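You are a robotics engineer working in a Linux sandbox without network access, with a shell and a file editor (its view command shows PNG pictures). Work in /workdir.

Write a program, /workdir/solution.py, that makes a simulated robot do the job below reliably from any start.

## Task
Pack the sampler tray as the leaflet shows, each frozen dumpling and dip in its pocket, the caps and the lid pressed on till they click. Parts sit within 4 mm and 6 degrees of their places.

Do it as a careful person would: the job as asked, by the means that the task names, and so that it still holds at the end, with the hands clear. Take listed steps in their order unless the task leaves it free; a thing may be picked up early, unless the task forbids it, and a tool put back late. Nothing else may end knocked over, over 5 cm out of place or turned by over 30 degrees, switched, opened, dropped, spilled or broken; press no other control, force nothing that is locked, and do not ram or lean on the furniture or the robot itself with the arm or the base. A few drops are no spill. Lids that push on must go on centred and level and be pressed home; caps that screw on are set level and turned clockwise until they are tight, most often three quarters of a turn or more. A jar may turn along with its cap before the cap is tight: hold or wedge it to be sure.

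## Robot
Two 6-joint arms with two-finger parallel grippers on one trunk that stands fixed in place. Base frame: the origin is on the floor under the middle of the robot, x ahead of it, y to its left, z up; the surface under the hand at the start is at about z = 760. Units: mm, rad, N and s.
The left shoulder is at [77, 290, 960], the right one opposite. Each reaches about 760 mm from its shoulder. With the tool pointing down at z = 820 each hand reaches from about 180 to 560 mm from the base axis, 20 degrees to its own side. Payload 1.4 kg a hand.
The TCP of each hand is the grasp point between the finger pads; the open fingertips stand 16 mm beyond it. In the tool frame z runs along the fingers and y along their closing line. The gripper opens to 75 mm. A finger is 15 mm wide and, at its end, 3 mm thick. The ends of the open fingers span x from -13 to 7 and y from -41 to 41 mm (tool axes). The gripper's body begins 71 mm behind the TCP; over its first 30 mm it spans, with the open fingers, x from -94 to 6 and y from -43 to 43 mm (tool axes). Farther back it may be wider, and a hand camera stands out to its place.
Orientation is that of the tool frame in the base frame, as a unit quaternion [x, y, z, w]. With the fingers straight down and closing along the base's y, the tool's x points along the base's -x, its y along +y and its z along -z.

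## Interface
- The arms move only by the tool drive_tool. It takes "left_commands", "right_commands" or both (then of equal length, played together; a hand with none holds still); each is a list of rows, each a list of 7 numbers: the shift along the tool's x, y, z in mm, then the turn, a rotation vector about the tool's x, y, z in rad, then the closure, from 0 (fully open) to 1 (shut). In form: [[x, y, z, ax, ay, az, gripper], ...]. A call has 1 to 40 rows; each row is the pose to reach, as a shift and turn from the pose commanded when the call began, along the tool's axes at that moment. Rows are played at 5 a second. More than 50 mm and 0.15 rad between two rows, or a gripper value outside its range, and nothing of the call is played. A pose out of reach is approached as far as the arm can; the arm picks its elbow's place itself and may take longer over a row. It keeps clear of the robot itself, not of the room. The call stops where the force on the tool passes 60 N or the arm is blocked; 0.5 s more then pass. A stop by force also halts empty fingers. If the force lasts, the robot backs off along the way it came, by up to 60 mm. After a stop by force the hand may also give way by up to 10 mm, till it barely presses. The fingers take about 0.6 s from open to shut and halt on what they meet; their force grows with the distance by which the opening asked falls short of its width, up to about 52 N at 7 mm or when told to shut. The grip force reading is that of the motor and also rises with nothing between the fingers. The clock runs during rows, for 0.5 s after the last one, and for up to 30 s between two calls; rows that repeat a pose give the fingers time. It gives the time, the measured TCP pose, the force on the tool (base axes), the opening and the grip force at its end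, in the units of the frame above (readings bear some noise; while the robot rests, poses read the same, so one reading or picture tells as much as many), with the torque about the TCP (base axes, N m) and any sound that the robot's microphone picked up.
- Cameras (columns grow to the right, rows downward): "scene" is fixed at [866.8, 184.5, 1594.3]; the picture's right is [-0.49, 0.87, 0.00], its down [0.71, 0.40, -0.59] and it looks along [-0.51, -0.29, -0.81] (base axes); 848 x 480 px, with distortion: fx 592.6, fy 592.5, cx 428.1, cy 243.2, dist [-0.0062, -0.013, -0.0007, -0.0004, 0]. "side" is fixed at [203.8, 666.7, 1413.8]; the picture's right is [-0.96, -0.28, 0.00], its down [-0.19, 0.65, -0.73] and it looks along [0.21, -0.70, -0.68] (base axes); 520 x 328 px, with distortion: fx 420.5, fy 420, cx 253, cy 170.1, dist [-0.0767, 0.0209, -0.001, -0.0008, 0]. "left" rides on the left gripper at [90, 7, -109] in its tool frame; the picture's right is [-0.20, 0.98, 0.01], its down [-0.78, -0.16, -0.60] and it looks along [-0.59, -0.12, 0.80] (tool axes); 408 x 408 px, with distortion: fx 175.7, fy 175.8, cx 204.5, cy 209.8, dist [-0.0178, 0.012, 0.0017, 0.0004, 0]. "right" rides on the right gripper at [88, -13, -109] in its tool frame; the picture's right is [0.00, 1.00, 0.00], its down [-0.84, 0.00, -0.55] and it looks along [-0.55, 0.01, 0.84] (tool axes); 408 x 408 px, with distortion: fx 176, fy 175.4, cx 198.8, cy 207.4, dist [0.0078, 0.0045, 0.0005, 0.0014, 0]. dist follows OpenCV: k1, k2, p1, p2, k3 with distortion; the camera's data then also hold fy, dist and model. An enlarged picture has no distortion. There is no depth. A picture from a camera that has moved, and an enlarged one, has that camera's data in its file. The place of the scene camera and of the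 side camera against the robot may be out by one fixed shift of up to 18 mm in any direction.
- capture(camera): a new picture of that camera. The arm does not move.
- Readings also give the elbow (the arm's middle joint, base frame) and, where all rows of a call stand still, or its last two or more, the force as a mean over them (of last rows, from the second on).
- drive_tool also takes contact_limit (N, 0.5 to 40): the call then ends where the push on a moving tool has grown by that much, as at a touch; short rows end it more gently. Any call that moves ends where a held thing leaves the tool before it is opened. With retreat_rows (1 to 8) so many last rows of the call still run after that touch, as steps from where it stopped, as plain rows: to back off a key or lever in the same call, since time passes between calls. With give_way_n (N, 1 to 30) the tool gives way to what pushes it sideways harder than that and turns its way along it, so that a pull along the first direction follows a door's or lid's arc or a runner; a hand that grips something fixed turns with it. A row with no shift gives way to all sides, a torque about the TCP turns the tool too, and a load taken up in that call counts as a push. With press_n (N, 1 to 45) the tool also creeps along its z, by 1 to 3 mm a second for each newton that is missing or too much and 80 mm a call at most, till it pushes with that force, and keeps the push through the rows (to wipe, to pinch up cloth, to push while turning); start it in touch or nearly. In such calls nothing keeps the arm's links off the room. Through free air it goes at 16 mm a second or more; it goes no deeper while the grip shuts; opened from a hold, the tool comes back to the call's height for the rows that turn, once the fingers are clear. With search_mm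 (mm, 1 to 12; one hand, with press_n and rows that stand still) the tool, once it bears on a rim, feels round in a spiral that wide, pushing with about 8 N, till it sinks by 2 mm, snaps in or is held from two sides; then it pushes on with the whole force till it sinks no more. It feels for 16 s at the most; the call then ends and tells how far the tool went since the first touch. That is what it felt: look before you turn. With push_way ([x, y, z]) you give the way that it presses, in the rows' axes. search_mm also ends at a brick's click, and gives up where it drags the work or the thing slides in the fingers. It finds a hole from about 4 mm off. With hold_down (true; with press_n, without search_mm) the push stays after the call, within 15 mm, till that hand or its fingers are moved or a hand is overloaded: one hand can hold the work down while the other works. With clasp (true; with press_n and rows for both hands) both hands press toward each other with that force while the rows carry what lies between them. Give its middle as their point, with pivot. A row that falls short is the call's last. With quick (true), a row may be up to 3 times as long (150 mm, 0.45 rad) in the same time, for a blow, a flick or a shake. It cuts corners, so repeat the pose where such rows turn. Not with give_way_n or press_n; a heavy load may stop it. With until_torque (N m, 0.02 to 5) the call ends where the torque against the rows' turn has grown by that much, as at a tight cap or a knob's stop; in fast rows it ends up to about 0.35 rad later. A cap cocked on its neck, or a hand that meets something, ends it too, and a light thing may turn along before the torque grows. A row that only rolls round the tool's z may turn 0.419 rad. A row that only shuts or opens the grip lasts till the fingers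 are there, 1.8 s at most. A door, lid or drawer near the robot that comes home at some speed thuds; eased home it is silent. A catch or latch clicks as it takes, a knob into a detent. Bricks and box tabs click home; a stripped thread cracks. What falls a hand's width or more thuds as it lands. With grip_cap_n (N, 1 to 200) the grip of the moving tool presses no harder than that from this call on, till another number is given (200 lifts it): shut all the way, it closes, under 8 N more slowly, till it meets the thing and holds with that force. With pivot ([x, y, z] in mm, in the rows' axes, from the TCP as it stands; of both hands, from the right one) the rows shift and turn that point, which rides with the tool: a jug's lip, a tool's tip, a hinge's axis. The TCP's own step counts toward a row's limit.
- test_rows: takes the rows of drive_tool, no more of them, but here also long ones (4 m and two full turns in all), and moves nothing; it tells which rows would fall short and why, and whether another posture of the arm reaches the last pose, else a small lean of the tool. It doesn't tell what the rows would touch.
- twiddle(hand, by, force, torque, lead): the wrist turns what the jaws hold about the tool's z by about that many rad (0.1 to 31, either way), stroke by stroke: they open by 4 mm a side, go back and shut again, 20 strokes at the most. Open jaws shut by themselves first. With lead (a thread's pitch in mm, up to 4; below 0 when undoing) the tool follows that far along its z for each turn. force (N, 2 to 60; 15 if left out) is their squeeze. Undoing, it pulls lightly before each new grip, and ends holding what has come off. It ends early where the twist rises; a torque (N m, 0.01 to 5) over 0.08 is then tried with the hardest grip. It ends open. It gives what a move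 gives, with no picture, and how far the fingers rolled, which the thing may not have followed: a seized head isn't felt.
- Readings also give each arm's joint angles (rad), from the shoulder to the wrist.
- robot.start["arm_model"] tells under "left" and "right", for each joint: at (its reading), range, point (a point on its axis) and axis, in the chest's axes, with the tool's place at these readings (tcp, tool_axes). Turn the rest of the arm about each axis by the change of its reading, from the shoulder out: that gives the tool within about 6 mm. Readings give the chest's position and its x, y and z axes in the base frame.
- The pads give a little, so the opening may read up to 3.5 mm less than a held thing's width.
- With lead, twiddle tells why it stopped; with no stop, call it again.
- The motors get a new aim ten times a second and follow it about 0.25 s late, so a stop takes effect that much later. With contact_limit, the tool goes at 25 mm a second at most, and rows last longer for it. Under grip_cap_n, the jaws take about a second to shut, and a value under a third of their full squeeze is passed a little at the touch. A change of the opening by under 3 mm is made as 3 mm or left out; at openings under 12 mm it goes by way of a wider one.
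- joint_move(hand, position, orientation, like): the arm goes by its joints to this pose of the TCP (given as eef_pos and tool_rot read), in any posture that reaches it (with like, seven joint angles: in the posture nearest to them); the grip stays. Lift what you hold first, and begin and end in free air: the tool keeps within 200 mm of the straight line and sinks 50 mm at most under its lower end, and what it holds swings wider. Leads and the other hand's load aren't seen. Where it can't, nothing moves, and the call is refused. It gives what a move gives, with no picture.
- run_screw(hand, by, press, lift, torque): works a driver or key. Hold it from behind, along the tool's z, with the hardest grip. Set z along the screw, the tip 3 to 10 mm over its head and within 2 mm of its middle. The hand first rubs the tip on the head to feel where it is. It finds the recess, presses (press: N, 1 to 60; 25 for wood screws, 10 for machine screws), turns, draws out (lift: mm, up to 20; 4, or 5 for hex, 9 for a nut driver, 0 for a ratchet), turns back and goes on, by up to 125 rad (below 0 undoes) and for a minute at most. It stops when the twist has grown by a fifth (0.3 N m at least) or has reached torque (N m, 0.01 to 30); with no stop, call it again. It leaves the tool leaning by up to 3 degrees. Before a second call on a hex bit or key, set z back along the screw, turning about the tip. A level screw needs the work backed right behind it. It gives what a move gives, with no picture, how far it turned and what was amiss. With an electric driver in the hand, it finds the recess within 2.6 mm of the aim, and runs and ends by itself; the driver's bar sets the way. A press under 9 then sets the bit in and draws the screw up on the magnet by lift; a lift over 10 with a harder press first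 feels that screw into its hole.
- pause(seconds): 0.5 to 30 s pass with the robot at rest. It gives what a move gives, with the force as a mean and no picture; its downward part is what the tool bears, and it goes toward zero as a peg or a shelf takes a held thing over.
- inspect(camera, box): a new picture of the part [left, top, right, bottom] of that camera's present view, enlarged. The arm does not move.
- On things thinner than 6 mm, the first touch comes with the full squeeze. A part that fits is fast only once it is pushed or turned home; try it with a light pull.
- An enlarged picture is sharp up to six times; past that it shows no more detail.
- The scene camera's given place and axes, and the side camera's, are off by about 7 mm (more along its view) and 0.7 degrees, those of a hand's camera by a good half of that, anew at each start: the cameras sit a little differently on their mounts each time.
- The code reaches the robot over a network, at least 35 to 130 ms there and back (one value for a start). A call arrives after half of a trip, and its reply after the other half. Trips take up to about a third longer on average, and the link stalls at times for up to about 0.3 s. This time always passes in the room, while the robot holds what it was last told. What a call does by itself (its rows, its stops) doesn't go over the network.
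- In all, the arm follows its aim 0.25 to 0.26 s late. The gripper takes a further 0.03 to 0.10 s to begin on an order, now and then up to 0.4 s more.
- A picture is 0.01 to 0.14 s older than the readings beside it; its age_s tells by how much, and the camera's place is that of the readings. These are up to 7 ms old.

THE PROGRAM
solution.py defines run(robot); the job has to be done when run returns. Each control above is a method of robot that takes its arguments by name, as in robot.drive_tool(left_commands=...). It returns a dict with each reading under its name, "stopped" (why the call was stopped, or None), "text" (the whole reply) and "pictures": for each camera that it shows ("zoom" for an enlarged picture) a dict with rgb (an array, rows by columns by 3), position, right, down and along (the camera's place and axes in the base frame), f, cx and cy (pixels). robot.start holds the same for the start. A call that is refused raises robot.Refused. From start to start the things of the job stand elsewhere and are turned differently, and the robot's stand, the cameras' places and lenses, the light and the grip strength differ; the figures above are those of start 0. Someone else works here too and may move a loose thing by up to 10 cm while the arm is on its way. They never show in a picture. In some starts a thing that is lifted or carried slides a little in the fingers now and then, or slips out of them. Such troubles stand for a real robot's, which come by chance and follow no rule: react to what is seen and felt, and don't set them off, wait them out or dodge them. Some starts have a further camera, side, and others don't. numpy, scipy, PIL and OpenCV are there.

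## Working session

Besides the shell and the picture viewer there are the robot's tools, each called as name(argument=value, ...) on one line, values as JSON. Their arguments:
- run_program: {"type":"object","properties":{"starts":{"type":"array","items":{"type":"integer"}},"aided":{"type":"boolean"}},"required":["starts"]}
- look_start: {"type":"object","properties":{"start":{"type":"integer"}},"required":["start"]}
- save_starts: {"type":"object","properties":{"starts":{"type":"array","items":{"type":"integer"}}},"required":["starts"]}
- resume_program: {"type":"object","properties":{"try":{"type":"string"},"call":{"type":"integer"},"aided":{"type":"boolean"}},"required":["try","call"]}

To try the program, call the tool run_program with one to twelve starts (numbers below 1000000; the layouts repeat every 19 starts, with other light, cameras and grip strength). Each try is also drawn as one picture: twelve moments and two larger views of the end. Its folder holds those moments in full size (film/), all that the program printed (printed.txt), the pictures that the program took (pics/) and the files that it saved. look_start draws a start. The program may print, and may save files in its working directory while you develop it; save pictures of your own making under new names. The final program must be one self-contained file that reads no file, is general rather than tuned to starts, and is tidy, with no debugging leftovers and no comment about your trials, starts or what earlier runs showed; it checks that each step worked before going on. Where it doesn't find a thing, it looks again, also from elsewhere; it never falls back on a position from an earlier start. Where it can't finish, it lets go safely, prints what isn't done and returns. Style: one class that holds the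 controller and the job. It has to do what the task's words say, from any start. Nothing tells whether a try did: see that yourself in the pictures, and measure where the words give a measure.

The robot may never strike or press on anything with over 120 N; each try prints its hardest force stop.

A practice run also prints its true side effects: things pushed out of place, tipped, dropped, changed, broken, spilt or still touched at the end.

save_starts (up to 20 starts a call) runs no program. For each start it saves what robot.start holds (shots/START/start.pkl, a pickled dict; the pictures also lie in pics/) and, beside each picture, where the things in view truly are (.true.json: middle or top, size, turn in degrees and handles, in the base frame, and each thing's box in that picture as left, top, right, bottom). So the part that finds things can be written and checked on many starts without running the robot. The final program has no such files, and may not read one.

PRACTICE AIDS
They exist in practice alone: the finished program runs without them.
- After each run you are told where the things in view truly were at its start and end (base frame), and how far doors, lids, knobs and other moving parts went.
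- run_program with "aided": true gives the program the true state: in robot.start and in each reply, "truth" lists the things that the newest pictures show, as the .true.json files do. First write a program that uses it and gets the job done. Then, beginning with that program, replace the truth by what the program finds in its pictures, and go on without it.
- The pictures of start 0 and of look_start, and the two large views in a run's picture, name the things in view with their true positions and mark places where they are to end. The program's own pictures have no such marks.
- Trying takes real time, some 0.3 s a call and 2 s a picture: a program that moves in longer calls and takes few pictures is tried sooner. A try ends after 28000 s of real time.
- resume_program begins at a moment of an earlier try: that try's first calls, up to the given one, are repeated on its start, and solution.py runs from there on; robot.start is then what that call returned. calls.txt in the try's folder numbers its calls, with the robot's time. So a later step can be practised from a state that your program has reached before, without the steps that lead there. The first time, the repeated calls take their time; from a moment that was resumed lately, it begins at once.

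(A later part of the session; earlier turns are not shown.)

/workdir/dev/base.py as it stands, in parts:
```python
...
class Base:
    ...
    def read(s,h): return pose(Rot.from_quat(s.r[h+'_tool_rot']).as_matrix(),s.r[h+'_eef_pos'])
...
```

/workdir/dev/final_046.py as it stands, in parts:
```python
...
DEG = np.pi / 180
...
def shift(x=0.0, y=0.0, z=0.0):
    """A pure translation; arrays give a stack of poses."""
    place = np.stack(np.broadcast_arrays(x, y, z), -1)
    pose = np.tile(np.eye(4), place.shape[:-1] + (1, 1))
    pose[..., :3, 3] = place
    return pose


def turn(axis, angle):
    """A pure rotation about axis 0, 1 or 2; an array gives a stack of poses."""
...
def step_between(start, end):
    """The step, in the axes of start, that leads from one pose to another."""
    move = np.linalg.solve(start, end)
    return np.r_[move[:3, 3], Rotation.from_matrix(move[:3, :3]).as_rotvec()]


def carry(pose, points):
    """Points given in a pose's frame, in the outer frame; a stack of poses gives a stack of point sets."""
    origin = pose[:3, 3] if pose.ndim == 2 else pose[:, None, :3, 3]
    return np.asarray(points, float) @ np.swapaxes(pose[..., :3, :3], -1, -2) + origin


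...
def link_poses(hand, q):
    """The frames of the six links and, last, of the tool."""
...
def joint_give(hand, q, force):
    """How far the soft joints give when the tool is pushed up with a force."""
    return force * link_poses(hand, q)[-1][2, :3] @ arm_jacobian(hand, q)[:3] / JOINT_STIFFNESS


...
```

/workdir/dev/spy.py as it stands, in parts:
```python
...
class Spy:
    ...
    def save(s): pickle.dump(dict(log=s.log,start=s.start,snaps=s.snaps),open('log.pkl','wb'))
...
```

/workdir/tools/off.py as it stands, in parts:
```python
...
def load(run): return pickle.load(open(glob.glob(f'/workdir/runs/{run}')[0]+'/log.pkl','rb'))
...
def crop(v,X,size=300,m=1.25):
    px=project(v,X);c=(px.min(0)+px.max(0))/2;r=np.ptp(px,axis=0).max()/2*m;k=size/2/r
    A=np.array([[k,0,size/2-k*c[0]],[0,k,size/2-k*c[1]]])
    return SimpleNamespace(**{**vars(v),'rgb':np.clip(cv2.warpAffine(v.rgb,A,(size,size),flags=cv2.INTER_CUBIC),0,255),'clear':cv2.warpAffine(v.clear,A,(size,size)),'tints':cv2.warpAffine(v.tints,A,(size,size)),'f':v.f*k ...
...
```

```bash
cd /workdir; grep -h "heard" runs/*/notes.txt | sed 's/^[0-9]* #[0-9]* //' | cut -c1-160 | sort | uniq -c | sort -rn | head -20; ls -d runs/*/notes.txt | wc -l; for f in $(ls runs/02[5-9]*/notes.txt runs/03[01]*/notes.txt | head -12); do echo $f; tail -14 $f | cut -c1-170 | grep -E "press|heard|check" ; done
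```

```text
    194 TEXT None ['heard: snap'] ['heard']
      2 TEXT None ['heard: snap'] ['heard', 'stops so far']
      1 TEXT stopped in row 3 (right hand): the arm was blocked (hand on something outside); the commanded pose is now the measured one ['heard: snap', 'stops so far: 1
      1 TEXT stopped in row 3 (left hand): the arm was blocked (hand on something outside); the commanded pose is now the measured one ['heard: snap', 'stopped in row 3
114
runs/025_start48/notes.txt
789 #545     check_slot_purpledumpling sup 0.95 shown 1.00 sur 0.5 [-0.1 -0.7  0.2 -0.1  0.2 -0.2] sc 0.86 fit-true [-0.4 -0.8  0.3] yaw 0 tilt 0
789 #545 check purple dumpling 0.95 [-0.14 -0.69  0.19 -0.06  0.18 -0.22]
runs/026_start58/notes.txt
884 #659     check_slot_teallid sup 0.86 shown 1.00 sur 1.1 [-0.9  0.4  0.5  0.1  0.1  0.4] sc 0.85 fit-true [0.2 1.  0.3] yaw 1 tilt 0
884 #659 check teal lid 0.86 [-0.89  0.41  0.53  0.08  0.09  0.43]
904 #668 press 6 [ 0.72  1.2  -1.82] [-2.3, 0.1, 5.0] False
905 #669 press 12 [ 0.81  1.41 -2.42] [3.0, -0.8, 13.1] False
906 #670 press 18 [ 0.44  1.98 -4.03] [-0.2, -1.5, 16.4] False
907 #671 press 24 [-1.66  3.04 -8.26] [0.9, -1.1, 24.4] False
909 #672 press 30 [ -3.11   4.19 -13.73] [1.2, -2.1, 27.4] False
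910 #673 TEXT None ['heard: snap'] ['heard']
910 #673 press 36 [ -3.78   4.37 -16.48] [0.8, -0.6, 33.6] True
runs/026_start59/notes.txt
931 #672     check_slot_teallid sup 0.81 shown 1.00 sur 0.8 [ 1.  -0.9 -0.3 -0.3 -0.5  0.2] sc 0.83 fit-true [-0.9 -1.  -0.5] yaw -0 tilt 0
931 #672 check teal lid 0.81 [ 1.01 -0.86 -0.26 -0.3  -0.5   0.22]
941 #679 press 6 [-0.68 -0.43 -0.05] [-1.1, -0.4, 6.2] False
943 #680 TEXT None ['heard: snap'] ['heard']
943 #680 press 12 [-1.16 -0.64 -2.2 ] [-0.6, -0.2, 10.4] True
runs/026_start60/notes.txt
825 #618     check_slot_teallid sup 0.83 shown 1.00 sur 0.1 [-0.3  0.   0.  -0.1 -0.  -0. ] sc 0.85 fit-true [ 1.   0.3 -0.3] yaw -0 tilt 0
825 #618 check teal lid 0.83 [-0.28  0.04  0.01 -0.12 -0.   -0.01]
836 #625 press 6 [-0.69  0.86 -2.07] [2.0, 1.4, 7.6] False
837 #626 press 12 [-0.88  0.75 -3.61] [2.2, 1.5, 13.3] False
838 #627 press 18 [-1.26  0.36 -4.77] [0.4, 0.3, 17.2] False
839 #628 press 24 [-2.52 -0.07 -7.45] [-0.3, -1.3, 22.8] False
840 #629 press 30 [ -4.29  -0.92 -12.09] [3.4, 1.0, 29.6] False
842 #630 TEXT None ['heard: snap'] ['heard']
842 #630 press 36 [ -5.03  -1.39 -17.29] [4.1, 2.3, 33.7] True
runs/026_start62/notes.txt
964 #703 check white cap 0.88 [ 1.34  0.61  1.15 -0.3   0.78 -0.  ]
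970 #708     check_slot_whitecap sup 0.93 shown 1.00 sur 0.7 [ 0.9  0.3  1.3 -0.   0.6 -0. ] sc 0.99 fit-true [-0.4  0.3 -0.1] yaw -0 tilt 0
970 #708 check white cap 0.93 [ 0.91  0.26  1.3  -0.01  0.6  -0.  ]
974 #711     check_slot_whitecap sup 0.95 shown 1.00 sur 0.9 [ 0.8 -0.7  1.6 -0.6  1.1 -0. ] sc 0.93 fit-true [-1.1 -0.3  0.1] yaw -0 tilt 0
974 #711 check white cap 0.95 [ 0.82 -0.7   1.59 -0.63  1.14 -0.  ]
runs/026_start63/notes.txt
897 #662     check_slot_teallid sup 0.83 shown 1.00 sur 0.4 [0.5 0.3 0.1 0.3 0.2 0.2] sc 0.84 fit-true [ 0.2 -0.5 -0.4] yaw -0 tilt 0
897 #662 check teal lid 0.83 [0.46 0.26 0.11 0.3  0.18 0.18]
907 #669 press 6 [ 0.63 -0.16  0.26] [1.8, 1.0, 7.5] False
908 #670 press 12 [ 0.49 -0.17 -0.62] [2.3, 1.0, 14.5] False
909 #671 press 18 [ 0.16 -0.37 -1.92] [0.6, 0.0, 19.1] False
910 #672 press 24 [-1.12 -0.77 -3.64] [-0.1, -0.7, 25.3] False
912 #673 press 30 [-3.13 -1.73 -9.03] [-0.2, -0.1, 28.4] False
913 #674 TEXT None ['heard: snap'] ['heard']
913 #674 press 36 [ -4.19  -2.23 -10.98] [1.0, -0.5, 34.3] True
runs/026_start64/notes.txt
1041 #717     check_slot_teallid sup 0.84 shown 1.00 sur 0.3 [-0.1  0.  -0.1  0.  -0.2 -0.1] sc 0.85 fit-true [ 0.   0.1 -0.7] yaw -1 tilt 0
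1041 #717 check teal lid 0.84 [-0.14  0.02 -0.13  0.01 -0.18 -0.12]
1055 #725 TEXT None ['heard: snap'] ['heard']
1056 #726 press 6 [ 0.59  0.84 -0.66] [1.5, 0.7, 9.3] True
runs/026_start66/notes.txt
845 #628     check_slot_teallid sup 0.81 shown 1.00 sur 0.7 [ 1.2  0.4 -0.1  0.  -0.5 -0.4] sc 0.83 fit-true [-0.  -1.2 -0.3] yaw -0 tilt 0
845 #628 check teal lid 0.81 [ 1.19  0.35 -0.14  0.04 -0.53 -0.43]
856 #636 press 6 [-0.59 -0.41 -0.9 ] [2.3, -0.4, 5.6] False
857 #637 TEXT None ['heard: snap'] ['heard']
857 #637 press 12 [-1.15 -0.38 -3.45] [1.7, -0.1, 12.1] True
runs/026_start67/notes.txt
runs/026_start68/notes.txt
888 #649     check_slot_teallid sup 0.80 shown 1.00 sur 0.2 [ 0.8 -0.  -0.  -0.1 -0.   0.4] sc 0.83 fit-true [-0.2 -0.8 -1.3] yaw -1 tilt 0
888 #649 check teal lid 0.8 [ 0.83 -0.01 -0.03 -0.06 -0.03  0.4 ]
898 #655 press 6 [ 0.01 -0.22 -0.24] [0.0, -0.3, 5.3] False
899 #656 press 12 [-0.55 -0.32 -1.25] [-0.1, 0.2, 10.8] False
900 #657 press 18 [-0.68 -0.41 -2.3 ] [0.3, 0.1, 17.7] False
901 #658 press 24 [-2.08 -0.67 -3.95] [0.0, 0.0, 23.6] False
902 #659 press 30 [-4.38 -1.29 -8.8 ] [0.2, 0.4, 27.7] False
903 #660 TEXT None ['heard: snap'] ['heard']
903 #660 press 36 [ -4.41  -1.32 -10.63] [0.8, 0.9, 33.2] True
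runs/026_start69/notes.txt
969 #680     check_slot_teallid sup 0.81 shown 1.00 sur 0.6 [ 0.9 -0.2 -0.  -0.2 -0.6  0.2] sc 0.83 fit-true [-0.2 -0.9 -0.6] yaw 0 tilt 0
969 #680 check teal lid 0.81 [ 0.88 -0.2  -0.   -0.2  -0.57  0.15]
991 #698 TEXT None ['heard: snap'] ['heard']
992 #699 press 6 [ 0.14 -0.04 -1.48] [1.9, 1.0, 5.9] True
runs/026_start71/notes.txt
880 #632     check_slot_teallid sup 0.64 shown 1.00 sur 0.3 [ 0.2  0.1  0.1  0.1 -0.1  0.2] sc 0.75 fit-true [-0.1  0.2 -0.4] yaw 0 tilt 0
880 #632 check teal lid 0.64 [ 0.16  0.08  0.1   0.08 -0.11  0.22]
893 #641 press 6 [-0.65 -0.65 -0.59] [-0.4, 0.2, 2.4] False
894 #642 press 12 [-1.13 -0.63 -1.83] [1.7, 0.0, 10.9] False
896 #643 press 18 [-1.57 -0.96 -3.05] [1.0, 0.1, 16.1] False
897 #644 press 24 [-2.13 -0.86 -4.53] [-0.5, -0.8, 22.5] False
898 #645 TEXT None ['heard: snap'] ['heard']
898 #645 press 30 [ -4.67  -0.96 -10.18] [0.5, 0.8, 28.7] True
```

```bash
cd /workdir; cat > solution.py <<'EOF'
import json
def run(robot):
    print(robot.start.get("text"))
    r = robot.capture(camera="scene")
    for t in r.get("truth", []):
        if any(k in t["name"] for k in ("sampler", "cap")):
            print(json.dumps(t))
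EOF
```

```text
(no output)
```

resume_program(try="046_start248", call=581, aided=true)

```text
start 248: the program ran to its end; ended at 768 s after 1 calls; force stops 0; side effects: sampler lid is still touched; picture: runs/048_start248/film.png
truly, at the start (base frame, mm): black sampler tray middle [518.0, 28.0, 776.0], turned -79.0 degrees; frozen white dumpling middle [404.0, 293.0, 789.0], turned -1.0 degrees; frozen white dumpling middle [441.0, 351.0, 789.0], turned 49.0 degrees; frozen white dumpling middle [455.0, 228.0, 789.0], turned 74.0 degrees; frozen green dumpling middle [529.0, 217.0, 789.0], turned -92.0 degrees; frozen green dumpling middle [458.0, 293.0, 789.0], turned -94.0 degrees; frozen green dumpling middle [394.0, 229.0, 789.0], turned -68.0 degrees; frozen purple dumpling middle [360.0, 355.0, 789.0], turned 73.0 degrees; frozen purple dumpling middle [504.0, 289.0, 789.0], turned 77.0 degrees; frozen purple dumpling middle [520.0, 351.0, 789.0], turned -127.0 degrees; red dip pot middle [382.0, -62.0, 784.0], turned -49.0 degrees; yellow dip pot middle [321.0, 235.0, 784.0], turned -163.0 degrees; white pot cap middle [368.0, 87.0, 775.0], turned 14.0 degrees; white pot cap middle [385.0, 4.0, 775.0], turned -115.0 degrees; clear sampler lid middle [582.0, -321.0, 801.0], turned 25.0 degrees; frozen dumpling tray middle [458.0, 293.0, 776.0], turned -80.0 degrees
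truly, at the end (base frame, mm): black sampler tray middle [523.0, 30.0, 776.0], turned -81.0 degrees; frozen white dumpling middle [572.0, -1.0, 790.0], turned -80.0 degrees; frozen white dumpling middle [463.0, 108.0, 790.0], turned -80.0 degrees; frozen white dumpling middle [520.0, 54.0, 790.0], turned -82.0 degrees; frozen green dumpling middle [507.0, 115.0, 790.0], turned 100.0 degrees; frozen green dumpling middle [485.0, -16.0, 790.0], turned -80.0 degrees; frozen green dumpling middle [562.0, 59.0, 790.0], turned -80.0 degrees; frozen purple dumpling middle [554.0, 122.0, 790.0], turned -81.0 degrees; frozen purple dumpling middle [474.0, 44.0, 790.0], turned 100.0 degrees; frozen purple dumpling middle [528.0, -9.0, 790.0], turned 99.0 degrees; red dip pot middle [508.0, -69.0, 789.0], turned -10.0 degrees; yellow dip pot middle [571.0, -58.0, 789.0], turned -155.0 degrees; white pot cap middle [508.0, -69.0, 802.0], turned -27.0 degrees; white pot cap middle [571.0, -58.0, 802.0], turned -121.0 degrees; clear sampler lid middle [523.0, 30.0, 808.0], turned 99.0 degrees; frozen dumpling tray middle [458.0, 293.0, 776.0], turned -80.0 degrees
time_s: 768.1
left_eef_pos: [519.6, 27.6, 857.1]
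left_tool_rot: [0.24, 0.957, -0.054, 0.151]
left_wrist_force: [1.5, -1.4, 10.6]
left_ft_torque: [0.02, 0.04, 0.02]
left_finger_gap: 0.0
left_grip_force: 0.0
left_joint angles: [0.525, 1.038, 0.0, 0.752, 1.026, 1.552, 0.038]
left_elbow: [274.1, 176.0, 1094.1]
right_eef_pos: [232.0, -452.4, 1001.3]
right_tool_rot: [0.082, 0.989, -0.01, 0.123]
right_wrist_force: [-0.7, 0.7, -0.2]
right_ft_torque: [-0.02, 0.01, -0.01]
right_finger_gap: 71.0
right_grip_force: 0.1
right_joint angles: [-0.721, -0.211, 0.0, 1.913, 1.227, 1.442, -0.541]
right_elbow: [33.9, -276.9, 1218.2]
left joints allow a turn about the tool's z of: [2.094, -2.094]
chest position: [-0.2, 0.1, 960.0]
chest axes: [[1.0, 0.0, 0.0002], [0.0, 1.0, 0.0], [-0.0002, 0.0, 1.0]]
{"name": "black sampler tray", "centre": [523.0, 30.0, 776.0], "size": [256.0, 153.0, 12.0], "yaw": -81.0, "tilt": 0, "foot_top_z": [770.0, 782.0]}
{"name": "white pot cap", "centre": [508.0, -69.0, 802.0], "size": [38.0, 38.0, 10.0], "yaw": -27.0, "tilt": 0, "foot_top_z": [797.0, 807.0]}
{"name": "white pot cap", "centre": [571.0, -58.0, 802.0], "size": [38.0, 38.0, 10.0], "yaw": -121.0, "tilt": 0, "foot_top_z": [797.0, 807.0]}
{"name": "clear sampler lid", "centre": [523.0, 30.0, 808.0], "size": [253.0, 150.0, 63.0], "yaw": 99.0, "tilt": 0, "foot_top_z": [776.0, 839.0]}
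```

```bash
cd /workdir; cp dev/final_046.py solution.py; cat > tools/lidstat.py <<'EOF'
import pickle,glob,sys
from multiprocessing import Pool
def one(f):
    try: L=pickle.load(open(f,'rb'))
    except Exception as e: return None
    out=[];last=None
    for n,e in enumerate(L['log']):
        if e['kind']=='move':
            if e['r'].get('heard'): out.append('SNAP#%d(%.0fN)'%(n,max(e['r']['left_wrist_force'][2],e['r']['right_wrist_force'][2])))
        elif e.get('truth'):
            T={t['name']:t for t in e['truth'] if 'tilt' in t}
            a,b=T.get('black sampler tray'),T.get('clear sampler lid')
            if a and b and abs(a['centre'][0]-b['centre'][0])<4 and abs(a['centre'][1]-b['centre'][1])<4 and b['foot_top_z'][0]<a['foot_top_z'][1]:
                s='tray%s %s lid%s c%.0f t%s'%(a['foot_top_z'],a['size'][0],b['foot_top_z'],b['centre'][2],b['tilt'])
                if s!=last: out.append('#%d '%n+s)
                last=s
    return (f.split('/')[1],out[-4:]) if last else None
if __name__=='__main__':
    for r in Pool(4).imap(one,sorted(glob.glob('runs/*/log.pkl'))):
        if r: print(r[0],*r[1])
EOF
timeout 550 python tools/lidstat.py
```

```text
007_start17 #273 tray[763.0, 774.0] 253.0 lid[768.0, 834.0] c801 t1 #276 tray[763.0, 774.0] 253.0 lid[769.0, 832.0] c800 t0 SNAP#282(9N) #288 tray[763.0, 774.0] 253.0 lid[768.0, 830.0] c799 t0
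016_start19 SNAP#608(17N) #649 tray[760.0, 772.0] 251.0 lid[766.0, 829.0] c797 t0 SNAP#661(40N) #665 tray[760.0, 772.0] 251.0 lid[765.0, 827.0] c796 t0
016_start20 SNAP#571(14N) #655 tray[770.0, 782.0] 256.0 lid[776.0, 846.0] c811 t2 #667 tray[770.0, 782.0] 256.0 lid[777.0, 850.0] c814 t3 #686 tray[770.0, 782.0] 256.0 lid[775.0, 850.0] c812 t4
016_start31 #1243 tray[765.0, 776.0] 238.0 lid[775.0, 840.0] c807 t1 #1252 tray[765.0, 776.0] 238.0 lid[771.0, 830.0] c801 t0 SNAP#1266(33N) #1270 tray[765.0, 776.0] 238.0 lid[770.0, 829.0] c800 t0
016_start33 SNAP#601(40N) #652 tray[762.0, 773.0] 242.0 lid[768.0, 828.0] c798 t0 SNAP#664(40N) #668 tray[762.0, 773.0] 242.0 lid[766.0, 826.0] c796 t0
016_start53 SNAP#581(33N) SNAP#620(40N) #700 tray[757.0, 769.0] 245.0 lid[763.0, 831.0] c797 t2
016_start55 SNAP#507(14N) #550 tray[763.0, 774.0] 253.0 lid[769.0, 832.0] c800 t0 SNAP#561(34N) #565 tray[763.0, 774.0] 253.0 lid[768.0, 830.0] c799 t0
016_start56 #797 tray[761.0, 773.0] 240.0 lid[771.0, 833.0] c802 t0 #805 tray[761.0, 773.0] 240.0 lid[767.0, 827.0] c797 t0 SNAP#812(9N) #816 tray[761.0, 773.0] 240.0 lid[766.0, 826.0] c796 t0
017_start13 #641 tray[762.0, 774.0] 244.0 lid[772.0, 838.0] c805 t1 #667 tray[762.0, 774.0] 244.0 lid[767.0, 834.0] c801 t2 #701 tray[762.0, 774.0] 244.0 lid[769.0, 829.0] c799 t0 SNAP#713(29N)
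017_start2 SNAP#587(29N) SNAP#622(17N) #658 tray[765.0, 777.0] 253.0 lid[771.0, 834.0] c803 t0 SNAP#666(19N)
017_start20 #639 tray[770.0, 782.0] 256.0 lid[781.0, 856.0] c818 t2 #647 tray[770.0, 782.0] 256.0 lid[780.0, 858.0] c819 t3 #670 tray[770.0, 782.0] 256.0 lid[776.0, 839.0] c808 t0 SNAP#685(33N)
017_start24 #1125 tray[756.0, 768.0] 241.0 lid[767.0, 832.0] c800 t1 #1137 tray[756.0, 768.0] 241.0 lid[766.0, 833.0] c799 t2 #1149 tray[756.0, 768.0] 241.0 lid[762.0, 822.0] c792 t0 SNAP#1164(36N)
017_start3 SNAP#602(39N) SNAP#639(39N) #682 tray[750.0, 762.0] 250.0 lid[756.0, 818.0] c787 t0 SNAP#695(40N)
017_start6 SNAP#591(24N) SNAP#625(25N) #671 tray[751.0, 763.0] 242.0 lid[757.0, 817.0] c787 t0 SNAP#680(19N)
017_start8 SNAP#475(34N) SNAP#526(32N) #563 tray[767.0, 778.0] 239.0 lid[773.0, 832.0] c802 t0 SNAP#575(33N)
019_start16 SNAP#463(18N) SNAP#505(20N) #544 tray[751.0, 762.0] 245.0 lid[757.0, 817.0] c787 t0 SNAP#556(35N)
019_start24 #637 tray[756.0, 768.0] 241.0 lid[762.0, 831.0] c796 t3 #684 tray[756.0, 768.0] 241.0 lid[767.0, 840.0] c803 t3 #697 tray[756.0, 768.0] 241.0 lid[762.0, 822.0] c792 t0 SNAP#710(35N)
019_start37 SNAP#465(44N) SNAP#506(35N) #558 tray[761.0, 773.0] 240.0 lid[767.0, 827.0] c797 t0 SNAP#569(18N)
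019_start4 SNAP#490(11N) SNAP#527(17N) #573 tray[752.0, 763.0] 242.0 lid[758.0, 818.0] c788 t0 SNAP#585(35N)
019_start43 SNAP#673(25N) #712 tray[756.0, 768.0] 241.0 lid[763.0, 833.0] c798 t3 #1013 tray[756.0, 768.0] 241.0 lid[761.0, 827.0] c794 t3 #1148 tray[756.0, 768.0] 241.0 lid[762.0, 831.0] c796 t3
019_start46 SNAP#478(24N) SNAP#525(27N) #565 tray[767.0, 778.0] 239.0 lid[773.0, 832.0] c802 t0 SNAP#578(35N)
019_start53 #822 tray[757.0, 769.0] 245.0 lid[763.0, 838.0] c801 t5 #867 tray[757.0, 769.0] 245.0 lid[766.0, 842.0] c804 t5 #906 tray[757.0, 769.0] 245.0 lid[765.0, 842.0] c804 t5 #942 tray[757.0, 769.0] 245.0 lid[767.0, 843.0] c805 t5
019_start9 SNAP#565(24N) #626 tray[753.0, 765.0] 257.0 lid[763.0, 833.0] c798 t1 #640 tray[753.0, 765.0] 257.0 lid[759.0, 823.0] c791 t0 SNAP#653(40N)
026_start58 SNAP#578(17N) SNAP#619(18N) #658 tray[770.0, 782.0] 256.0 lid[776.0, 839.0] c808 t0 SNAP#672(34N)
026_start59 SNAP#542(22N) SNAP#581(23N) #671 tray[765.0, 777.0] 253.0 lid[771.0, 834.0] c803 t0 SNAP#679(10N)
026_start60 SNAP#537(32N) SNAP#580(32N) #617 tray[750.0, 762.0] 250.0 lid[756.0, 818.0] c787 t0 SNAP#629(34N)
026_start63 SNAP#581(35N) SNAP#623(36N) #661 tray[751.0, 763.0] 242.0 lid[757.0, 817.0] c787 t0 SNAP#673(34N)
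026_start64 SNAP#635(34N) SNAP#674(34N) #716 tray[762.0, 774.0] 241.0 lid[768.0, 828.0] c798 t0 SNAP#724(1N)
026_start66 SNAP#550(12N) SNAP#586(12N) #627 tray[753.0, 765.0] 257.0 lid[759.0, 823.0] c791 t0 SNAP#636(12N)
026_start68 SNAP#562(40N) SNAP#608(31N) #648 tray[762.0, 774.0] 254.0 lid[769.0, 832.0] c800 t0 SNAP#659(33N)
026_start69 SNAP#601(19N) SNAP#640(16N) #679 tray[765.0, 776.0] 238.0 lid[771.0, 830.0] c801 t0 SNAP#697(1N)
026_start71 SNAP#541(9N) SNAP#580(16N) #631 tray[762.0, 773.0] 242.0 lid[768.0, 828.0] c798 t0 SNAP#644(29N)
026_start72 SNAP#628(27N) SNAP#674(17N) #754 tray[757.0, 769.0] 245.0 lid[763.0, 824.0] c794 t0 SNAP#762(19N)
028_start62 SNAP#453(23N) SNAP#513(22N) #564 tray[756.0, 768.0] 241.0 lid[762.0, 822.0] c792 t0 SNAP#574(18N)
029_start67 SNAP#444(11N) SNAP#482(10N) #523 tray[764.0, 776.0] 246.0 lid[770.0, 831.0] c801 t0 SNAP#536(24N)
030_start73 SNAP#479(26N) SNAP#519(28N) #555 tray[751.0, 762.0] 245.0 lid[757.0, 817.0] c787 t0 SNAP#566(27N)
030_start74 SNAP#509(25N) SNAP#552(22N) #588 tray[763.0, 774.0] 253.0 lid[769.0, 832.0] c800 t0 SNAP#597(24N)
030_start75 SNAP#579(11N) SNAP#615(11N) #648 tray[761.0, 773.0] 240.0 lid[767.0, 827.0] c797 t0 SNAP#657(20N)
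030_start76 SNAP#434(24N) SNAP#476(23N) #514 tray[760.0, 772.0] 251.0 lid[766.0, 829.0] c797 t0 SNAP#528(24N)
030_start77 SNAP#438(22N) SNAP#477(17N) #529 tray[770.0, 782.0] 256.0 lid[776.0, 839.0] c808 t0 SNAP#541(24N)
030_start78 SNAP#568(24N) SNAP#610(26N) #646 tray[765.0, 777.0] 253.0 lid[771.0, 834.0] c803 t0 SNAP#655(24N)
030_start79 SNAP#490(15N) SNAP#531(23N) #573 tray[750.0, 762.0] 250.0 lid[756.0, 818.0] c787 t0 SNAP#584(23N)
030_start80 SNAP#509(25N) SNAP#557(25N) #595 tray[752.0, 763.0] 242.0 lid[758.0, 818.0] c788 t0 SNAP#608(26N)
030_start81 SNAP#565(24N) SNAP#626(23N) #667 tray[756.0, 768.0] 241.0 lid[762.0, 822.0] c792 t0 SNAP#680(25N)
030_start82 SNAP#505(25N) SNAP#543(25N) #578 tray[751.0, 763.0] 242.0 lid[757.0, 817.0] c787 t0 SNAP#587(10N)
030_start83 SNAP#699(27N) SNAP#741(29N) #790 tray[762.0, 774.0] 241.0 lid[768.0, 828.0] c798 t0 SNAP#799(22N)
030_start84 SNAP#664(15N) SNAP#704(20N) #805 tray[767.0, 778.0] 239.0 lid[773.0, 832.0] c802 t0 SNAP#820(24N)
031_start100 SNAP#547(18N) SNAP#587(18N) #680 tray[756.0, 768.0] 241.0 lid[762.0, 822.0] c792 t0 SNAP#691(1N)
031_start102 SNAP#530(17N) SNAP#573(25N) #621 tray[762.0, 774.0] 241.0 lid[768.0, 828.0] c798 t0 SNAP#639(24N)
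031_start103 SNAP#669(3N) SNAP#707(10N) #744 tray[767.0, 778.0] 239.0 lid[773.0, 832.0] c802 t0 SNAP#756(26N)
031_start105 SNAP#514(24N) SNAP#556(25N) #596 tray[764.0, 776.0] 246.0 lid[770.0, 831.0] c801 t0 SNAP#611(23N)
031_start110 SNAP#644(18N) SNAP#686(11N) #811 tray[757.0, 769.0] 245.0 lid[763.0, 824.0] c794 t0 SNAP#823(23N)
031_start85 SNAP#501(22N) SNAP#551(22N) #592 tray[753.0, 765.0] 257.0 lid[759.0, 823.0] c791 t0 SNAP#602(22N)
031_start86 SNAP#733(4N) SNAP#781(5N) #822 tray[764.0, 776.0] 246.0 lid[770.0, 831.0] c801 t0 SNAP#835(16N)
031_start87 SNAP#558(23N) SNAP#597(10N) #633 tray[762.0, 774.0] 254.0 lid[769.0, 832.0] c800 t0 SNAP#644(23N)
031_start88 SNAP#556(13N) SNAP#594(16N) #631 tray[765.0, 776.0] 238.0 lid[771.0, 830.0] c801 t0 SNAP#642(12N)
031_start89 SNAP#480(24N) SNAP#519(16N) #568 tray[762.0, 774.0] 244.0 lid[769.0, 829.0] c799 t0 SNAP#579(24N)
031_start90 SNAP#840(23N) SNAP#881(22N) #919 tray[762.0, 773.0] 242.0 lid[768.0, 828.0] c798 t0 SNAP#931(18N)
031_start91 SNAP#692(21N) SNAP#736(23N) #942 tray[757.0, 769.0] 245.0 lid[763.0, 824.0] c794 t0 SNAP#954(16N)
036_start212 SNAP#537(22N) SNAP#580(21N) #617 tray[750.0, 762.0] 250.0 lid[756.0, 818.0] c787 t0 SNAP#628(24N)
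036_start216 SNAP#638(24N) SNAP#684(26N) #728 tray[762.0, 774.0] 241.0 lid[768.0, 828.0] c798 t0 SNAP#742(25N)
038_start216 SNAP#731(24N) SNAP#778(26N) #824 tray[762.0, 774.0] 241.0 lid[768.0, 828.0] c798 t0 SNAP#836(25N)
```

```bash
cd /workdir; for r in 026_start64 026_start69 031_start100; do echo == $r; tail -12 runs/$r/notes.txt | cut -c1-200; done; cat tools/calls.py; python - <<'EOF'
from PIL import Image
ims=[Image.open(f'/workdir/runs/{r}/film.png').crop((0,600,1280,1000)) for r in ('026_start64','026_start69','031_start100')]
o=Image.new('RGB',(1280,1200))
for i,m in enumerate(ims): o.paste(m,(0,400*i))
o.save('/workdir/view/lowsnap.png')
EOF
```

```text
== 026_start64
1031 #708     held_teallid sup 0.84 shown 0.72 sur 0.1 [ 0.1 -0.  -0.   0.   0.  -0.1] sc 0.00 fit-true [-0.6  0.5  0. ] yaw -0 tilt 0
1037 #713     settle 5 [-0.2  0.3 -0.2  1.   0.2 -0.3] 
1038 #714 lower 0 [-0.5  -0.55  1.84 -0.06 -0.51  0.15] [0.1, -0.3, -0.4] 55.8
1040 #715 opened [-0.57 -0.12 -0.05 -0.14 -0.16  0.04]
1041 #717     tray sup 0.72 shown 0.88 sur 1.6 [-1.  -0.4  0.   0.1  0.1 -0. ] 
1041 #717     check_slot_teallid sup 0.84 shown 1.00 sur 0.3 [-0.1  0.  -0.1  0.  -0.2 -0.1] sc 0.85 fit-true [ 0.   0.1 -0.7] yaw -1 tilt 0
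1041 #717 check teal lid 0.84 [-0.14  0.02 -0.13  0.01 -0.18 -0.12]
1041 #717 STEP 13 teal lid
1044 #719     tray sup 0.77 shown 0.97 sur 2.1 [ 1.  -0.1 -0.8  0.   0.   0. ] 
1054 #724     settle 3 [-0.1  0.  -0.2  0.   0.  -0.2] 
1055 #725 TEXT None ['heard: snap'] ['heard']
1056 #726 press 6 [ 0.59  0.84 -0.66] [1.5, 0.7, 9.3] True
== 026_start69
960 #671     held_teallid sup 0.85 shown 0.52 sur 0.3 [-0.1  0.   0.  -0.  -0.1  0.2] sc 0.00 fit-true [ 0.6 -0.4 -0.3] yaw -0 tilt 0
966 #676     settle 5 [ 0.  -0.2  0.9 -0.5 -0.7  0.2] 
967 #677 lower 0 [-0.45 -0.18  0.88  0.22 -0.28 -0.35] [2.9, 0.7, 0.1] 14.1
968 #678 opened [-0.72  0.46 -1.13  0.22 -0.15 -0.03]
969 #680     tray sup 0.90 shown 0.83 sur 1.1 [ 0.8 -0.1  0.1  0.   0.  -0. ] 
969 #680     check_slot_teallid sup 0.81 shown 1.00 sur 0.6 [ 0.9 -0.2 -0.  -0.2 -0.6  0.2] sc 0.83 fit-true [-0.2 -0.9 -0.6] yaw 0 tilt 0
969 #680 check teal lid 0.81 [ 0.88 -0.2  -0.   -0.2  -0.57  0.15]
969 #680 STEP 13 teal lid
973 #682     tray sup 0.86 shown 0.95 sur 1.4 [ 0.5 -0.5  0.5  0.1  0.  -0.1] 
990 #697     settle 13 [-0.3  0.1  0.1 -0.   0.6  0. ] 
991 #698 TEXT None ['heard: snap'] ['heard']
992 #699 press 6 [ 0.14 -0.04 -1.48] [1.9, 1.0, 5.9] True
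== 031_start100
857 #676     settle 2 [-0.5 -0.1 -0.2 -0.   1.4  0. ] 
858 #677 lower 0 [-0.62  0.9   2.19  0.16 -0.04  0.22] [-0.4, -1.3, 1.4] 55.4
860 #678 lower 2 [-0.32  0.6   1.2   0.22 -0.1   0.12] [0.8, 1.7, -0.1] 55.4
860 #679 opened [ 0.05  0.24  0.06  0.24 -0.1   0.  ]
862 #681     tray sup 0.55 shown 0.78 sur 3.7 [-0.3  0.3 -0.1  0.1 -0.4  0. ] 
862 #681     check_slot_teallid sup 0.73 shown 1.00 sur 0.5 [ 0.1 -1.2 -0.1  0.3 -0.2 -0.4] sc 0.78 fit-true [-0.7  0.  -0.6] yaw -1 tilt 0
862 #681 check teal lid 0.73 [ 0.06 -1.21 -0.1   0.29 -0.15 -0.42]
862 #681 STEP 13 teal lid
872 #684     tray sup 0.79 shown 0.82 sur 0.9 [ 0.3 -0.7 -0.1 -0.   0.1 -0. ] 
884 #691     settle 5 [-0.2 -0.2  0.   0.6  0.6 -0.5] 
884 #692 TEXT None ['heard: snap'] ['heard']
886 #693 press 6 [-1.06  0.54 -0.52] [-2.4, 0.7, 4.2] True
from off import *
L=load(sys.argv[1]);P=Packer(SimpleNamespace(start=L['start']));a,b=map(int,sys.argv[2:4])
for n,e in enumerate(L['log']):
    if e['kind']=='move': P.take_readings(e['r'])
    else: P.state=e['state']
    if not a<=n+1<=b: continue
    if e['kind']=='move':
        r=e['r'];h='left' if 'left_commands' in e['kw'] else 'right';R=np.array(e['kw'][h+'_commands'])
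        print(n+1,h[0],len(R),P.true_tool(h)[:3,3].round(1),(P.arms[h].q/DEG).round(1),np.array(r[h+'_wrist_force']),r[h+'_finger_gap'],'cmd',(P.true_tool(h)[:3,:3]@R[-1,:3]).round(1),R[-1,6].round(2))
        if len(sys.argv)>4: print((R[:,:3]@P.true_tool(h)[:3,:3].T).round(1).T)
    else: print(n+1,'pic',P.state[:4],[(t['centre'],t['yaw']) for t in e['truth'] or [] if 'black' in t['name']])
```

View /workdir/view/lowsnap.png

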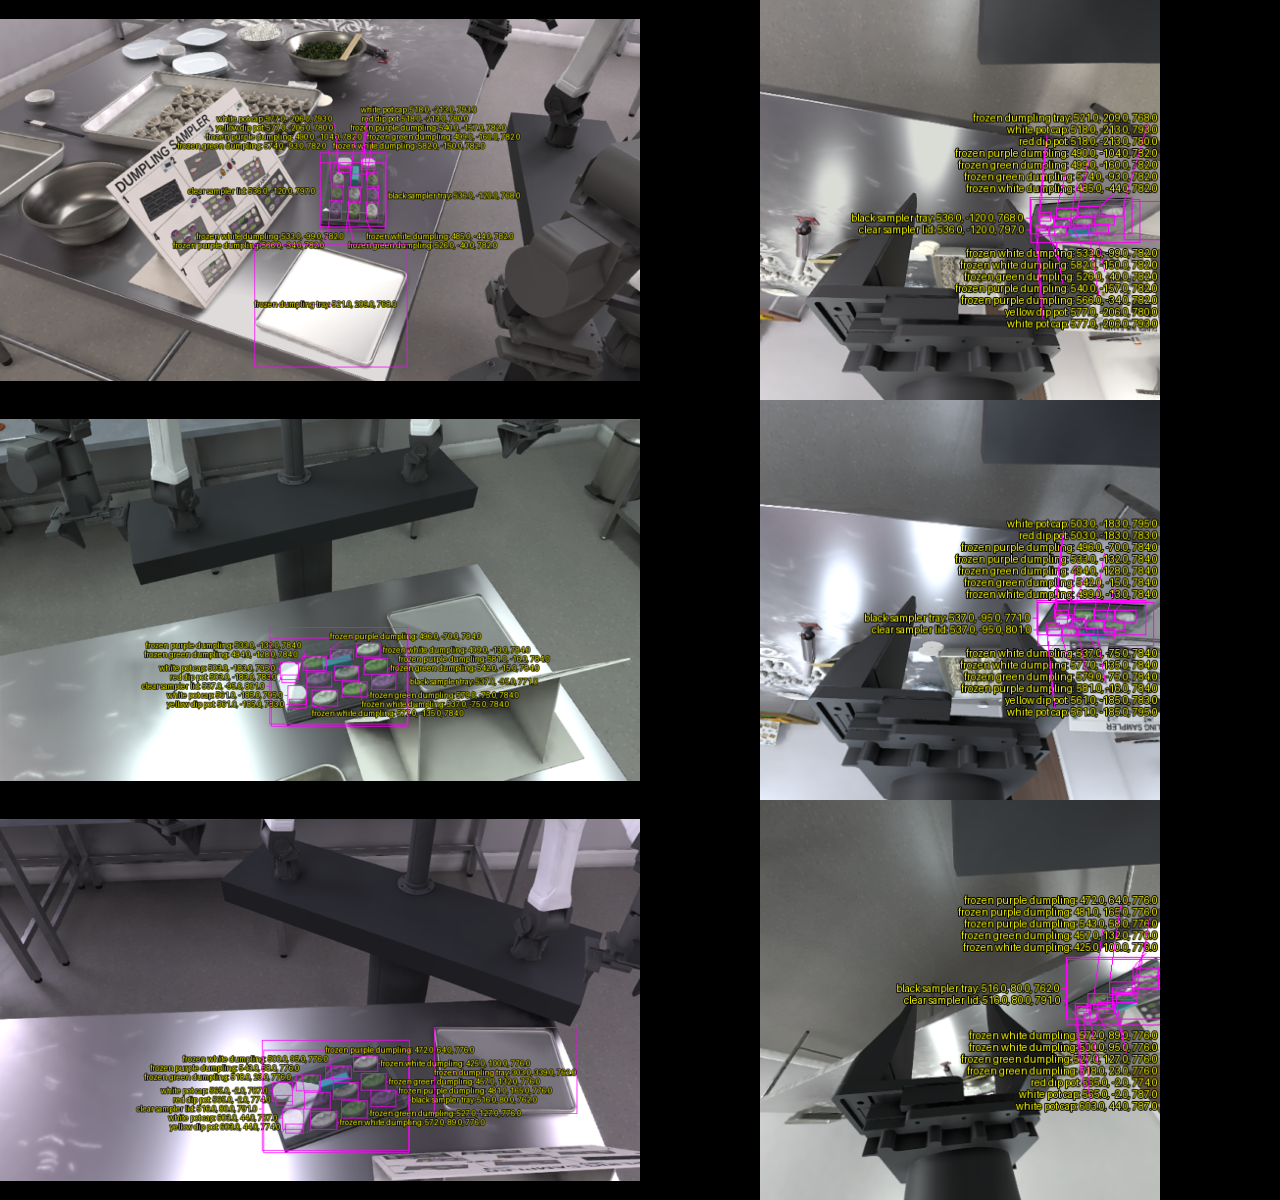

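```bash
cd /workdir; cat > solution.py <<'EOF'
import json, numpy as np
from scipy.spatial.transform import Rotation
def run(robot):
    r=robot.start
    def lid():
        c = robot.capture(camera="left")
        return [(t["name"][-4:],t["centre"],t["foot_top_z"],t["tilt"]) for t in c.get("truth", []) if "lid" in t["name"]]
    print(r.get("heard"), lid())
    for dz in [-1.5]*12+[6]*5:
        R=Rotation.from_quat(r["left_tool_rot"]).as_matrix()
        d=R.T@np.array([0,0,dz])
        r=robot.drive_tool(left_commands=[[*map(float,d),0,0,0,1]]*2)
        print(dz,r["left_eef_pos"],r["left_wrist_force"],r.get("heard"),r["stopped"],lid())
EOF
```

```text
(no output)
```

resume_program(try="046_start248", call=581, aided=true)

```text
start 248: the program ran to its end; ended at 786 s after 35 calls; force stops 0; side effects: sampler lid is still touched; picture: runs/049_start248/film.png
truly, at the start (base frame, mm): black sampler tray middle [518.0, 28.0, 776.0], turned -79.0 degrees; frozen white dumpling middle [404.0, 293.0, 789.0], turned -1.0 degrees; frozen white dumpling middle [441.0, 351.0, 789.0], turned 49.0 degrees; frozen white dumpling middle [455.0, 228.0, 789.0], turned 74.0 degrees; frozen green dumpling middle [529.0, 217.0, 789.0], turned -92.0 degrees; frozen green dumpling middle [458.0, 293.0, 789.0], turned -94.0 degrees; frozen green dumpling middle [394.0, 229.0, 789.0], turned -68.0 degrees; frozen purple dumpling middle [360.0, 355.0, 789.0], turned 73.0 degrees; frozen purple dumpling middle [504.0, 289.0, 789.0], turned 77.0 degrees; frozen purple dumpling middle [520.0, 351.0, 789.0], turned -127.0 degrees; red dip pot middle [382.0, -62.0, 784.0], turned -49.0 degrees; yellow dip pot middle [321.0, 235.0, 784.0], turned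 -163.0 degrees; white pot cap middle [368.0, 87.0, 775.0], turned 14.0 degrees; white pot cap middle [385.0, 4.0, 775.0], turned -115.0 degrees; clear sampler lid middle [582.0, -321.0, 801.0], turned 25.0 degrees; frozen dumpling tray middle [458.0, 293.0, 776.0], turned -80.0 degrees
truly, at the end (base frame, mm): black sampler tray middle [522.0, 31.0, 776.0], turned -81.0 degrees; frozen white dumpling middle [571.0, -1.0, 790.0], turned -80.0 degrees; frozen white dumpling middle [463.0, 108.0, 790.0], turned -80.0 degrees; frozen white dumpling middle [519.0, 54.0, 790.0], turned -82.0 degrees; frozen green dumpling middle [507.0, 115.0, 790.0], turned 100.0 degrees; frozen green dumpling middle [484.0, -15.0, 790.0], turned -79.0 degrees; frozen green dumpling middle [561.0, 59.0, 790.0], turned -80.0 degrees; frozen purple dumpling middle [553.0, 123.0, 790.0], turned -81.0 degrees; frozen purple dumpling middle [474.0, 45.0, 790.0], turned 100.0 degrees; frozen purple dumpling middle [528.0, -9.0, 790.0], turned 99.0 degrees; red dip pot middle [507.0, -68.0, 789.0], turned -10.0 degrees; yellow dip pot middle [570.0, -58.0, 789.0], turned -155.0 degrees; white pot cap middle [507.0, -68.0, 802.0], turned -27.0 degrees; white pot cap middle [570.0, -58.0, 802.0], turned -121.0 degrees; clear sampler lid middle [522.0, 31.0, 808.0], turned 99.0 degrees; frozen dumpling tray middle [458.0, 293.0, 776.0], turned -80.0 degrees
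None [(' lid', [523.0, 30.0, 808.0], [776.0, 839.0], 0)]
-1.5 [519.7, 27.8, 857.0] [1.8, -0.7, 11.3] None None [(' lid', [523.0, 30.0, 808.0], [776.0, 839.0], 0)]
-1.5 [519.4, 27.7, 857.0] [0.7, -1.4, 11.5] None None [(' lid', [523.0, 30.0, 808.0], [776.0, 839.0], 0)]
-1.5 [519.5, 27.8, 856.8] [0.9, -1.4, 11.0] None None [(' lid', [523.0, 30.0, 808.0], [776.0, 839.0], 0)]
-1.5 [519.4, 27.6, 856.7] [2.0, -1.0, 11.6] None None [(' lid', [523.0, 30.0, 808.0], [776.0, 839.0], 0)]
-1.5 [519.5, 27.7, 856.7] [1.6, -1.1, 11.7] None None [(' lid', [523.0, 30.0, 808.0], [776.0, 839.0], 0)]
-1.5 [519.4, 27.6, 856.6] [0.6, 0.3, 12.8] None None [(' lid', [523.0, 30.0, 808.0], [776.0, 839.0], 0)]
-1.5 [519.5, 27.6, 856.3] [1.7, -1.5, 12.4] None None [(' lid', [523.0, 30.0, 808.0], [776.0, 839.0], 0)]
-1.5 [519.6, 27.7, 856.3] [1.6, -0.4, 13.4] None None [(' lid', [523.0, 30.0, 808.0], [776.0, 839.0], 0)]
-1.5 [519.2, 27.3, 856.2] [-0.1, -0.8, 12.8] None None [(' lid', [523.0, 30.0, 808.0], [776.0, 839.0], 0)]
-1.5 [519.4, 27.5, 856.1] [0.1, -0.3, 14.3] None None [(' lid', [523.0, 30.0, 808.0], [776.0, 839.0], 0)]
-1.5 [519.4, 27.5, 856.0] [-0.3, 0.6, 13.6] None None [(' lid', [523.0, 30.0, 808.0], [776.0, 839.0], 0)]
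-1.5 [519.3, 27.5, 856.0] [0.3, -0.5, 13.9] None None [(' lid', [523.0, 30.0, 808.0], [776.0, 839.0], 0)]
6 [518.9, 27.0, 856.0] [-1.0, 0.2, 12.8] None None [(' lid', [523.0, 30.0, 808.0], [776.0, 839.0], 0)]
6 [519.1, 27.8, 856.4] [-3.1, 0.7, 6.4] None None [(' lid', [523.0, 30.0, 808.0], [776.0, 839.0], 0)]
6 [518.9, 27.2, 856.8] [-2.0, 1.7, 5.6] None None [(' lid', [523.0, 30.0, 808.0], [776.0, 839.0], 0)]
6 [519.0, 27.3, 857.1] [-1.2, 1.6, 4.5] None None [(' lid', [523.0, 30.0, 808.0], [776.0, 839.0], 0)]
6 [514.0, 29.6, 857.1] [-3.9, 2.2, 3.8] None None [(' lid', [522.0, 31.0, 808.0], [776.0, 839.0], 0)]
```

```bash
cd /workdir; python - <<'EOF'
s=open('dev/final_046.py').read()
s=s[:s.index('def run(robot)')]+'''
def run(robot):
    r=robot.start
    def lid():
        c = robot.capture(camera="left")
        return [(t["name"][-4:],t["centre"],t["foot_top_z"],t["tilt"]) for t in c.get("truth", []) if "lid" in t["name"]]
    q=np.delete(r["left_joint angles"],2)
    aim=lambda f: shift(z=-.25*f)@link_poses("left",q-joint_give("left",q,f))[-1]
    last=6
    for f in [12,16,20,24,28,32,24,18,12,6,0]:
        r=robot.drive_tool(left_commands=[[*map(float,step_between(aim(last),aim(f))),1]]*2);last=f
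        print(f,r["left_eef_pos"],r["left_wrist_force"],r.get("heard"),r["stopped"],lid())
'''
open('solution.py','w').write(s)
EOF
```

```text
(no output)
```

resume_program(try="046_start248", call=581, aided=true)

```text
start 248: the program ran to its end; ended at 780 s after 22 calls; force stops 0; side effects: sampler lid is still touched; picture: runs/050_start248/film.png
truly, at the start (base frame, mm): black sampler tray middle [518.0, 28.0, 776.0], turned -79.0 degrees; frozen white dumpling middle [404.0, 293.0, 789.0], turned -1.0 degrees; frozen white dumpling middle [441.0, 351.0, 789.0], turned 49.0 degrees; frozen white dumpling middle [455.0, 228.0, 789.0], turned 74.0 degrees; frozen green dumpling middle [529.0, 217.0, 789.0], turned -92.0 degrees; frozen green dumpling middle [458.0, 293.0, 789.0], turned -94.0 degrees; frozen green dumpling middle [394.0, 229.0, 789.0], turned -68.0 degrees; frozen purple dumpling middle [360.0, 355.0, 789.0], turned 73.0 degrees; frozen purple dumpling middle [504.0, 289.0, 789.0], turned 77.0 degrees; frozen purple dumpling middle [520.0, 351.0, 789.0], turned -127.0 degrees; red dip pot middle [382.0, -62.0, 784.0], turned -49.0 degrees; yellow dip pot middle [321.0, 235.0, 784.0], turned -163.0 degrees; white pot cap middle [368.0, 87.0, 775.0], turned 14.0 degrees; white pot cap middle [385.0, 4.0, 775.0], turned -115.0 degrees; clear sampler lid middle [582.0, -321.0, 801.0], turned 25.0 degrees; frozen dumpling tray middle [458.0, 293.0, 776.0], turned -80.0 degrees
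truly, at the end (base frame, mm): black sampler tray middle [523.0, 30.0, 776.0], turned -81.0 degrees; frozen white dumpling middle [572.0, -1.0, 790.0], turned -80.0 degrees; frozen white dumpling middle [463.0, 108.0, 790.0], turned -80.0 degrees; frozen white dumpling middle [520.0, 54.0, 790.0], turned -82.0 degrees; frozen green dumpling middle [508.0, 115.0, 790.0], turned 100.0 degrees; frozen green dumpling middle [485.0, -16.0, 790.0], turned -80.0 degrees; frozen green dumpling middle [562.0, 59.0, 790.0], turned -80.0 degrees; frozen purple dumpling middle [554.0, 122.0, 790.0], turned -81.0 degrees; frozen purple dumpling middle [474.0, 44.0, 790.0], turned 100.0 degrees; frozen purple dumpling middle [528.0, -9.0, 790.0], turned 99.0 degrees; red dip pot middle [508.0, -69.0, 789.0], turned -10.0 degrees; yellow dip pot middle [571.0, -58.0, 789.0], turned -155.0 degrees; white pot cap middle [508.0, -69.0, 802.0], turned -27.0 degrees; white pot cap middle [571.0, -58.0, 802.0], turned -121.0 degrees; clear sampler lid middle [523.0, 30.0, 808.0], turned 99.0 degrees; frozen dumpling tray middle [458.0, 293.0, 776.0], turned -80.0 degrees
12 [519.5, 28.3, 855.4] [-0.2, -0.4, 13.7] None None [(' lid', [523.0, 30.0, 808.0], [776.0, 839.0], 0)]
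16 [518.9, 27.9, 854.5] [0.1, -0.9, 18.6] None None [(' lid', [523.0, 30.0, 808.0], [776.0, 839.0], 0)]
20 [517.3, 28.6, 851.6] [0.1, -0.6, 21.8] None None [(' lid', [523.0, 30.0, 808.0], [776.0, 839.0], 0)]
24 [516.3, 29.5, 850.4] [-2.5, 1.1, 25.3] None None [(' lid', [523.0, 30.0, 808.0], [776.0, 839.0], 0)]
28 [515.1, 30.0, 844.7] [-1.1, 0.1, 28.3] None None [(' lid', [523.0, 30.0, 808.0], [776.0, 839.0], 0)]
32 [514.9, 30.7, 843.6] [-2.0, 1.0, 31.6] None None [(' lid', [523.0, 30.0, 808.0], [776.0, 839.0], 0)]
24 [517.3, 29.0, 850.6] [-0.4, 0.4, 26.7] None None [(' lid', [523.0, 30.0, 808.0], [776.0, 839.0], 0)]
18 [518.7, 28.1, 853.8] [0.6, 0.3, 20.8] None None [(' lid', [523.0, 30.0, 808.0], [776.0, 839.0], 0)]
12 [519.2, 28.0, 855.4] [1.4, -0.9, 16.0] None None [(' lid', [523.0, 30.0, 808.0], [776.0, 839.0], 0)]
6 [519.4, 27.5, 856.9] [1.3, -0.6, 9.0] None None [(' lid', [523.0, 30.0, 808.0], [776.0, 839.0], 0)]
0 [519.7, 27.4, 858.5] [-1.7, 1.0, 1.1] None None [(' lid', [523.0, 30.0, 808.0], [776.0, 839.0], 0)]
```

```bash
cd /workdir; python - <<'EOF'
s=open('dev/final_046.py').read()
s=s[:s.index('def run(robot)')]+'''
def run(robot):
    r=robot.start
    def lid():
        c = robot.capture(camera="scene")
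        return [(t["name"][-4:],t["centre"],t["foot_top_z"],t["tilt"]) for t in c.get("truth", []) if "sampler" in t["name"]]
    q=np.delete(r["left_joint angles"],2)
    T=link_poses("left",q)[-1]
    aim=shift(z=-1.5)@link_poses("left",q-joint_give("left",q,6))[-1]
    tip=carry(T,(4.5,0,16))
    G=shift(*tip)@turn(2,37*DEG)@shift(*-tip)@T
    for P,g,n in [(shift(z=35)@T,1,4),(shift(z=35)@T,0,4),(shift(z=35)@G,0,8),(shift(z=-14)@G,0,8),(shift(z=-14)@G,1,6),(shift(z=0)@G,1,6),(shift(z=15)@G,1,6),(shift(z=30)@G,1,6),(shift(z=45)@G,1,6)]:
        d=step_between(aim,P)
        r=robot.drive_tool(left_commands=[[*map(float,d*min(1,(i+1)/n)),g] for i in range(n+1)]);aim=P
        print(r["left_eef_pos"],r["left_wrist_force"],r["left_finger_gap"],r.get("heard"),r["stopped"],lid())
'''
open('solution.py','w').write(s)
EOF
```

```text
(no output)
```

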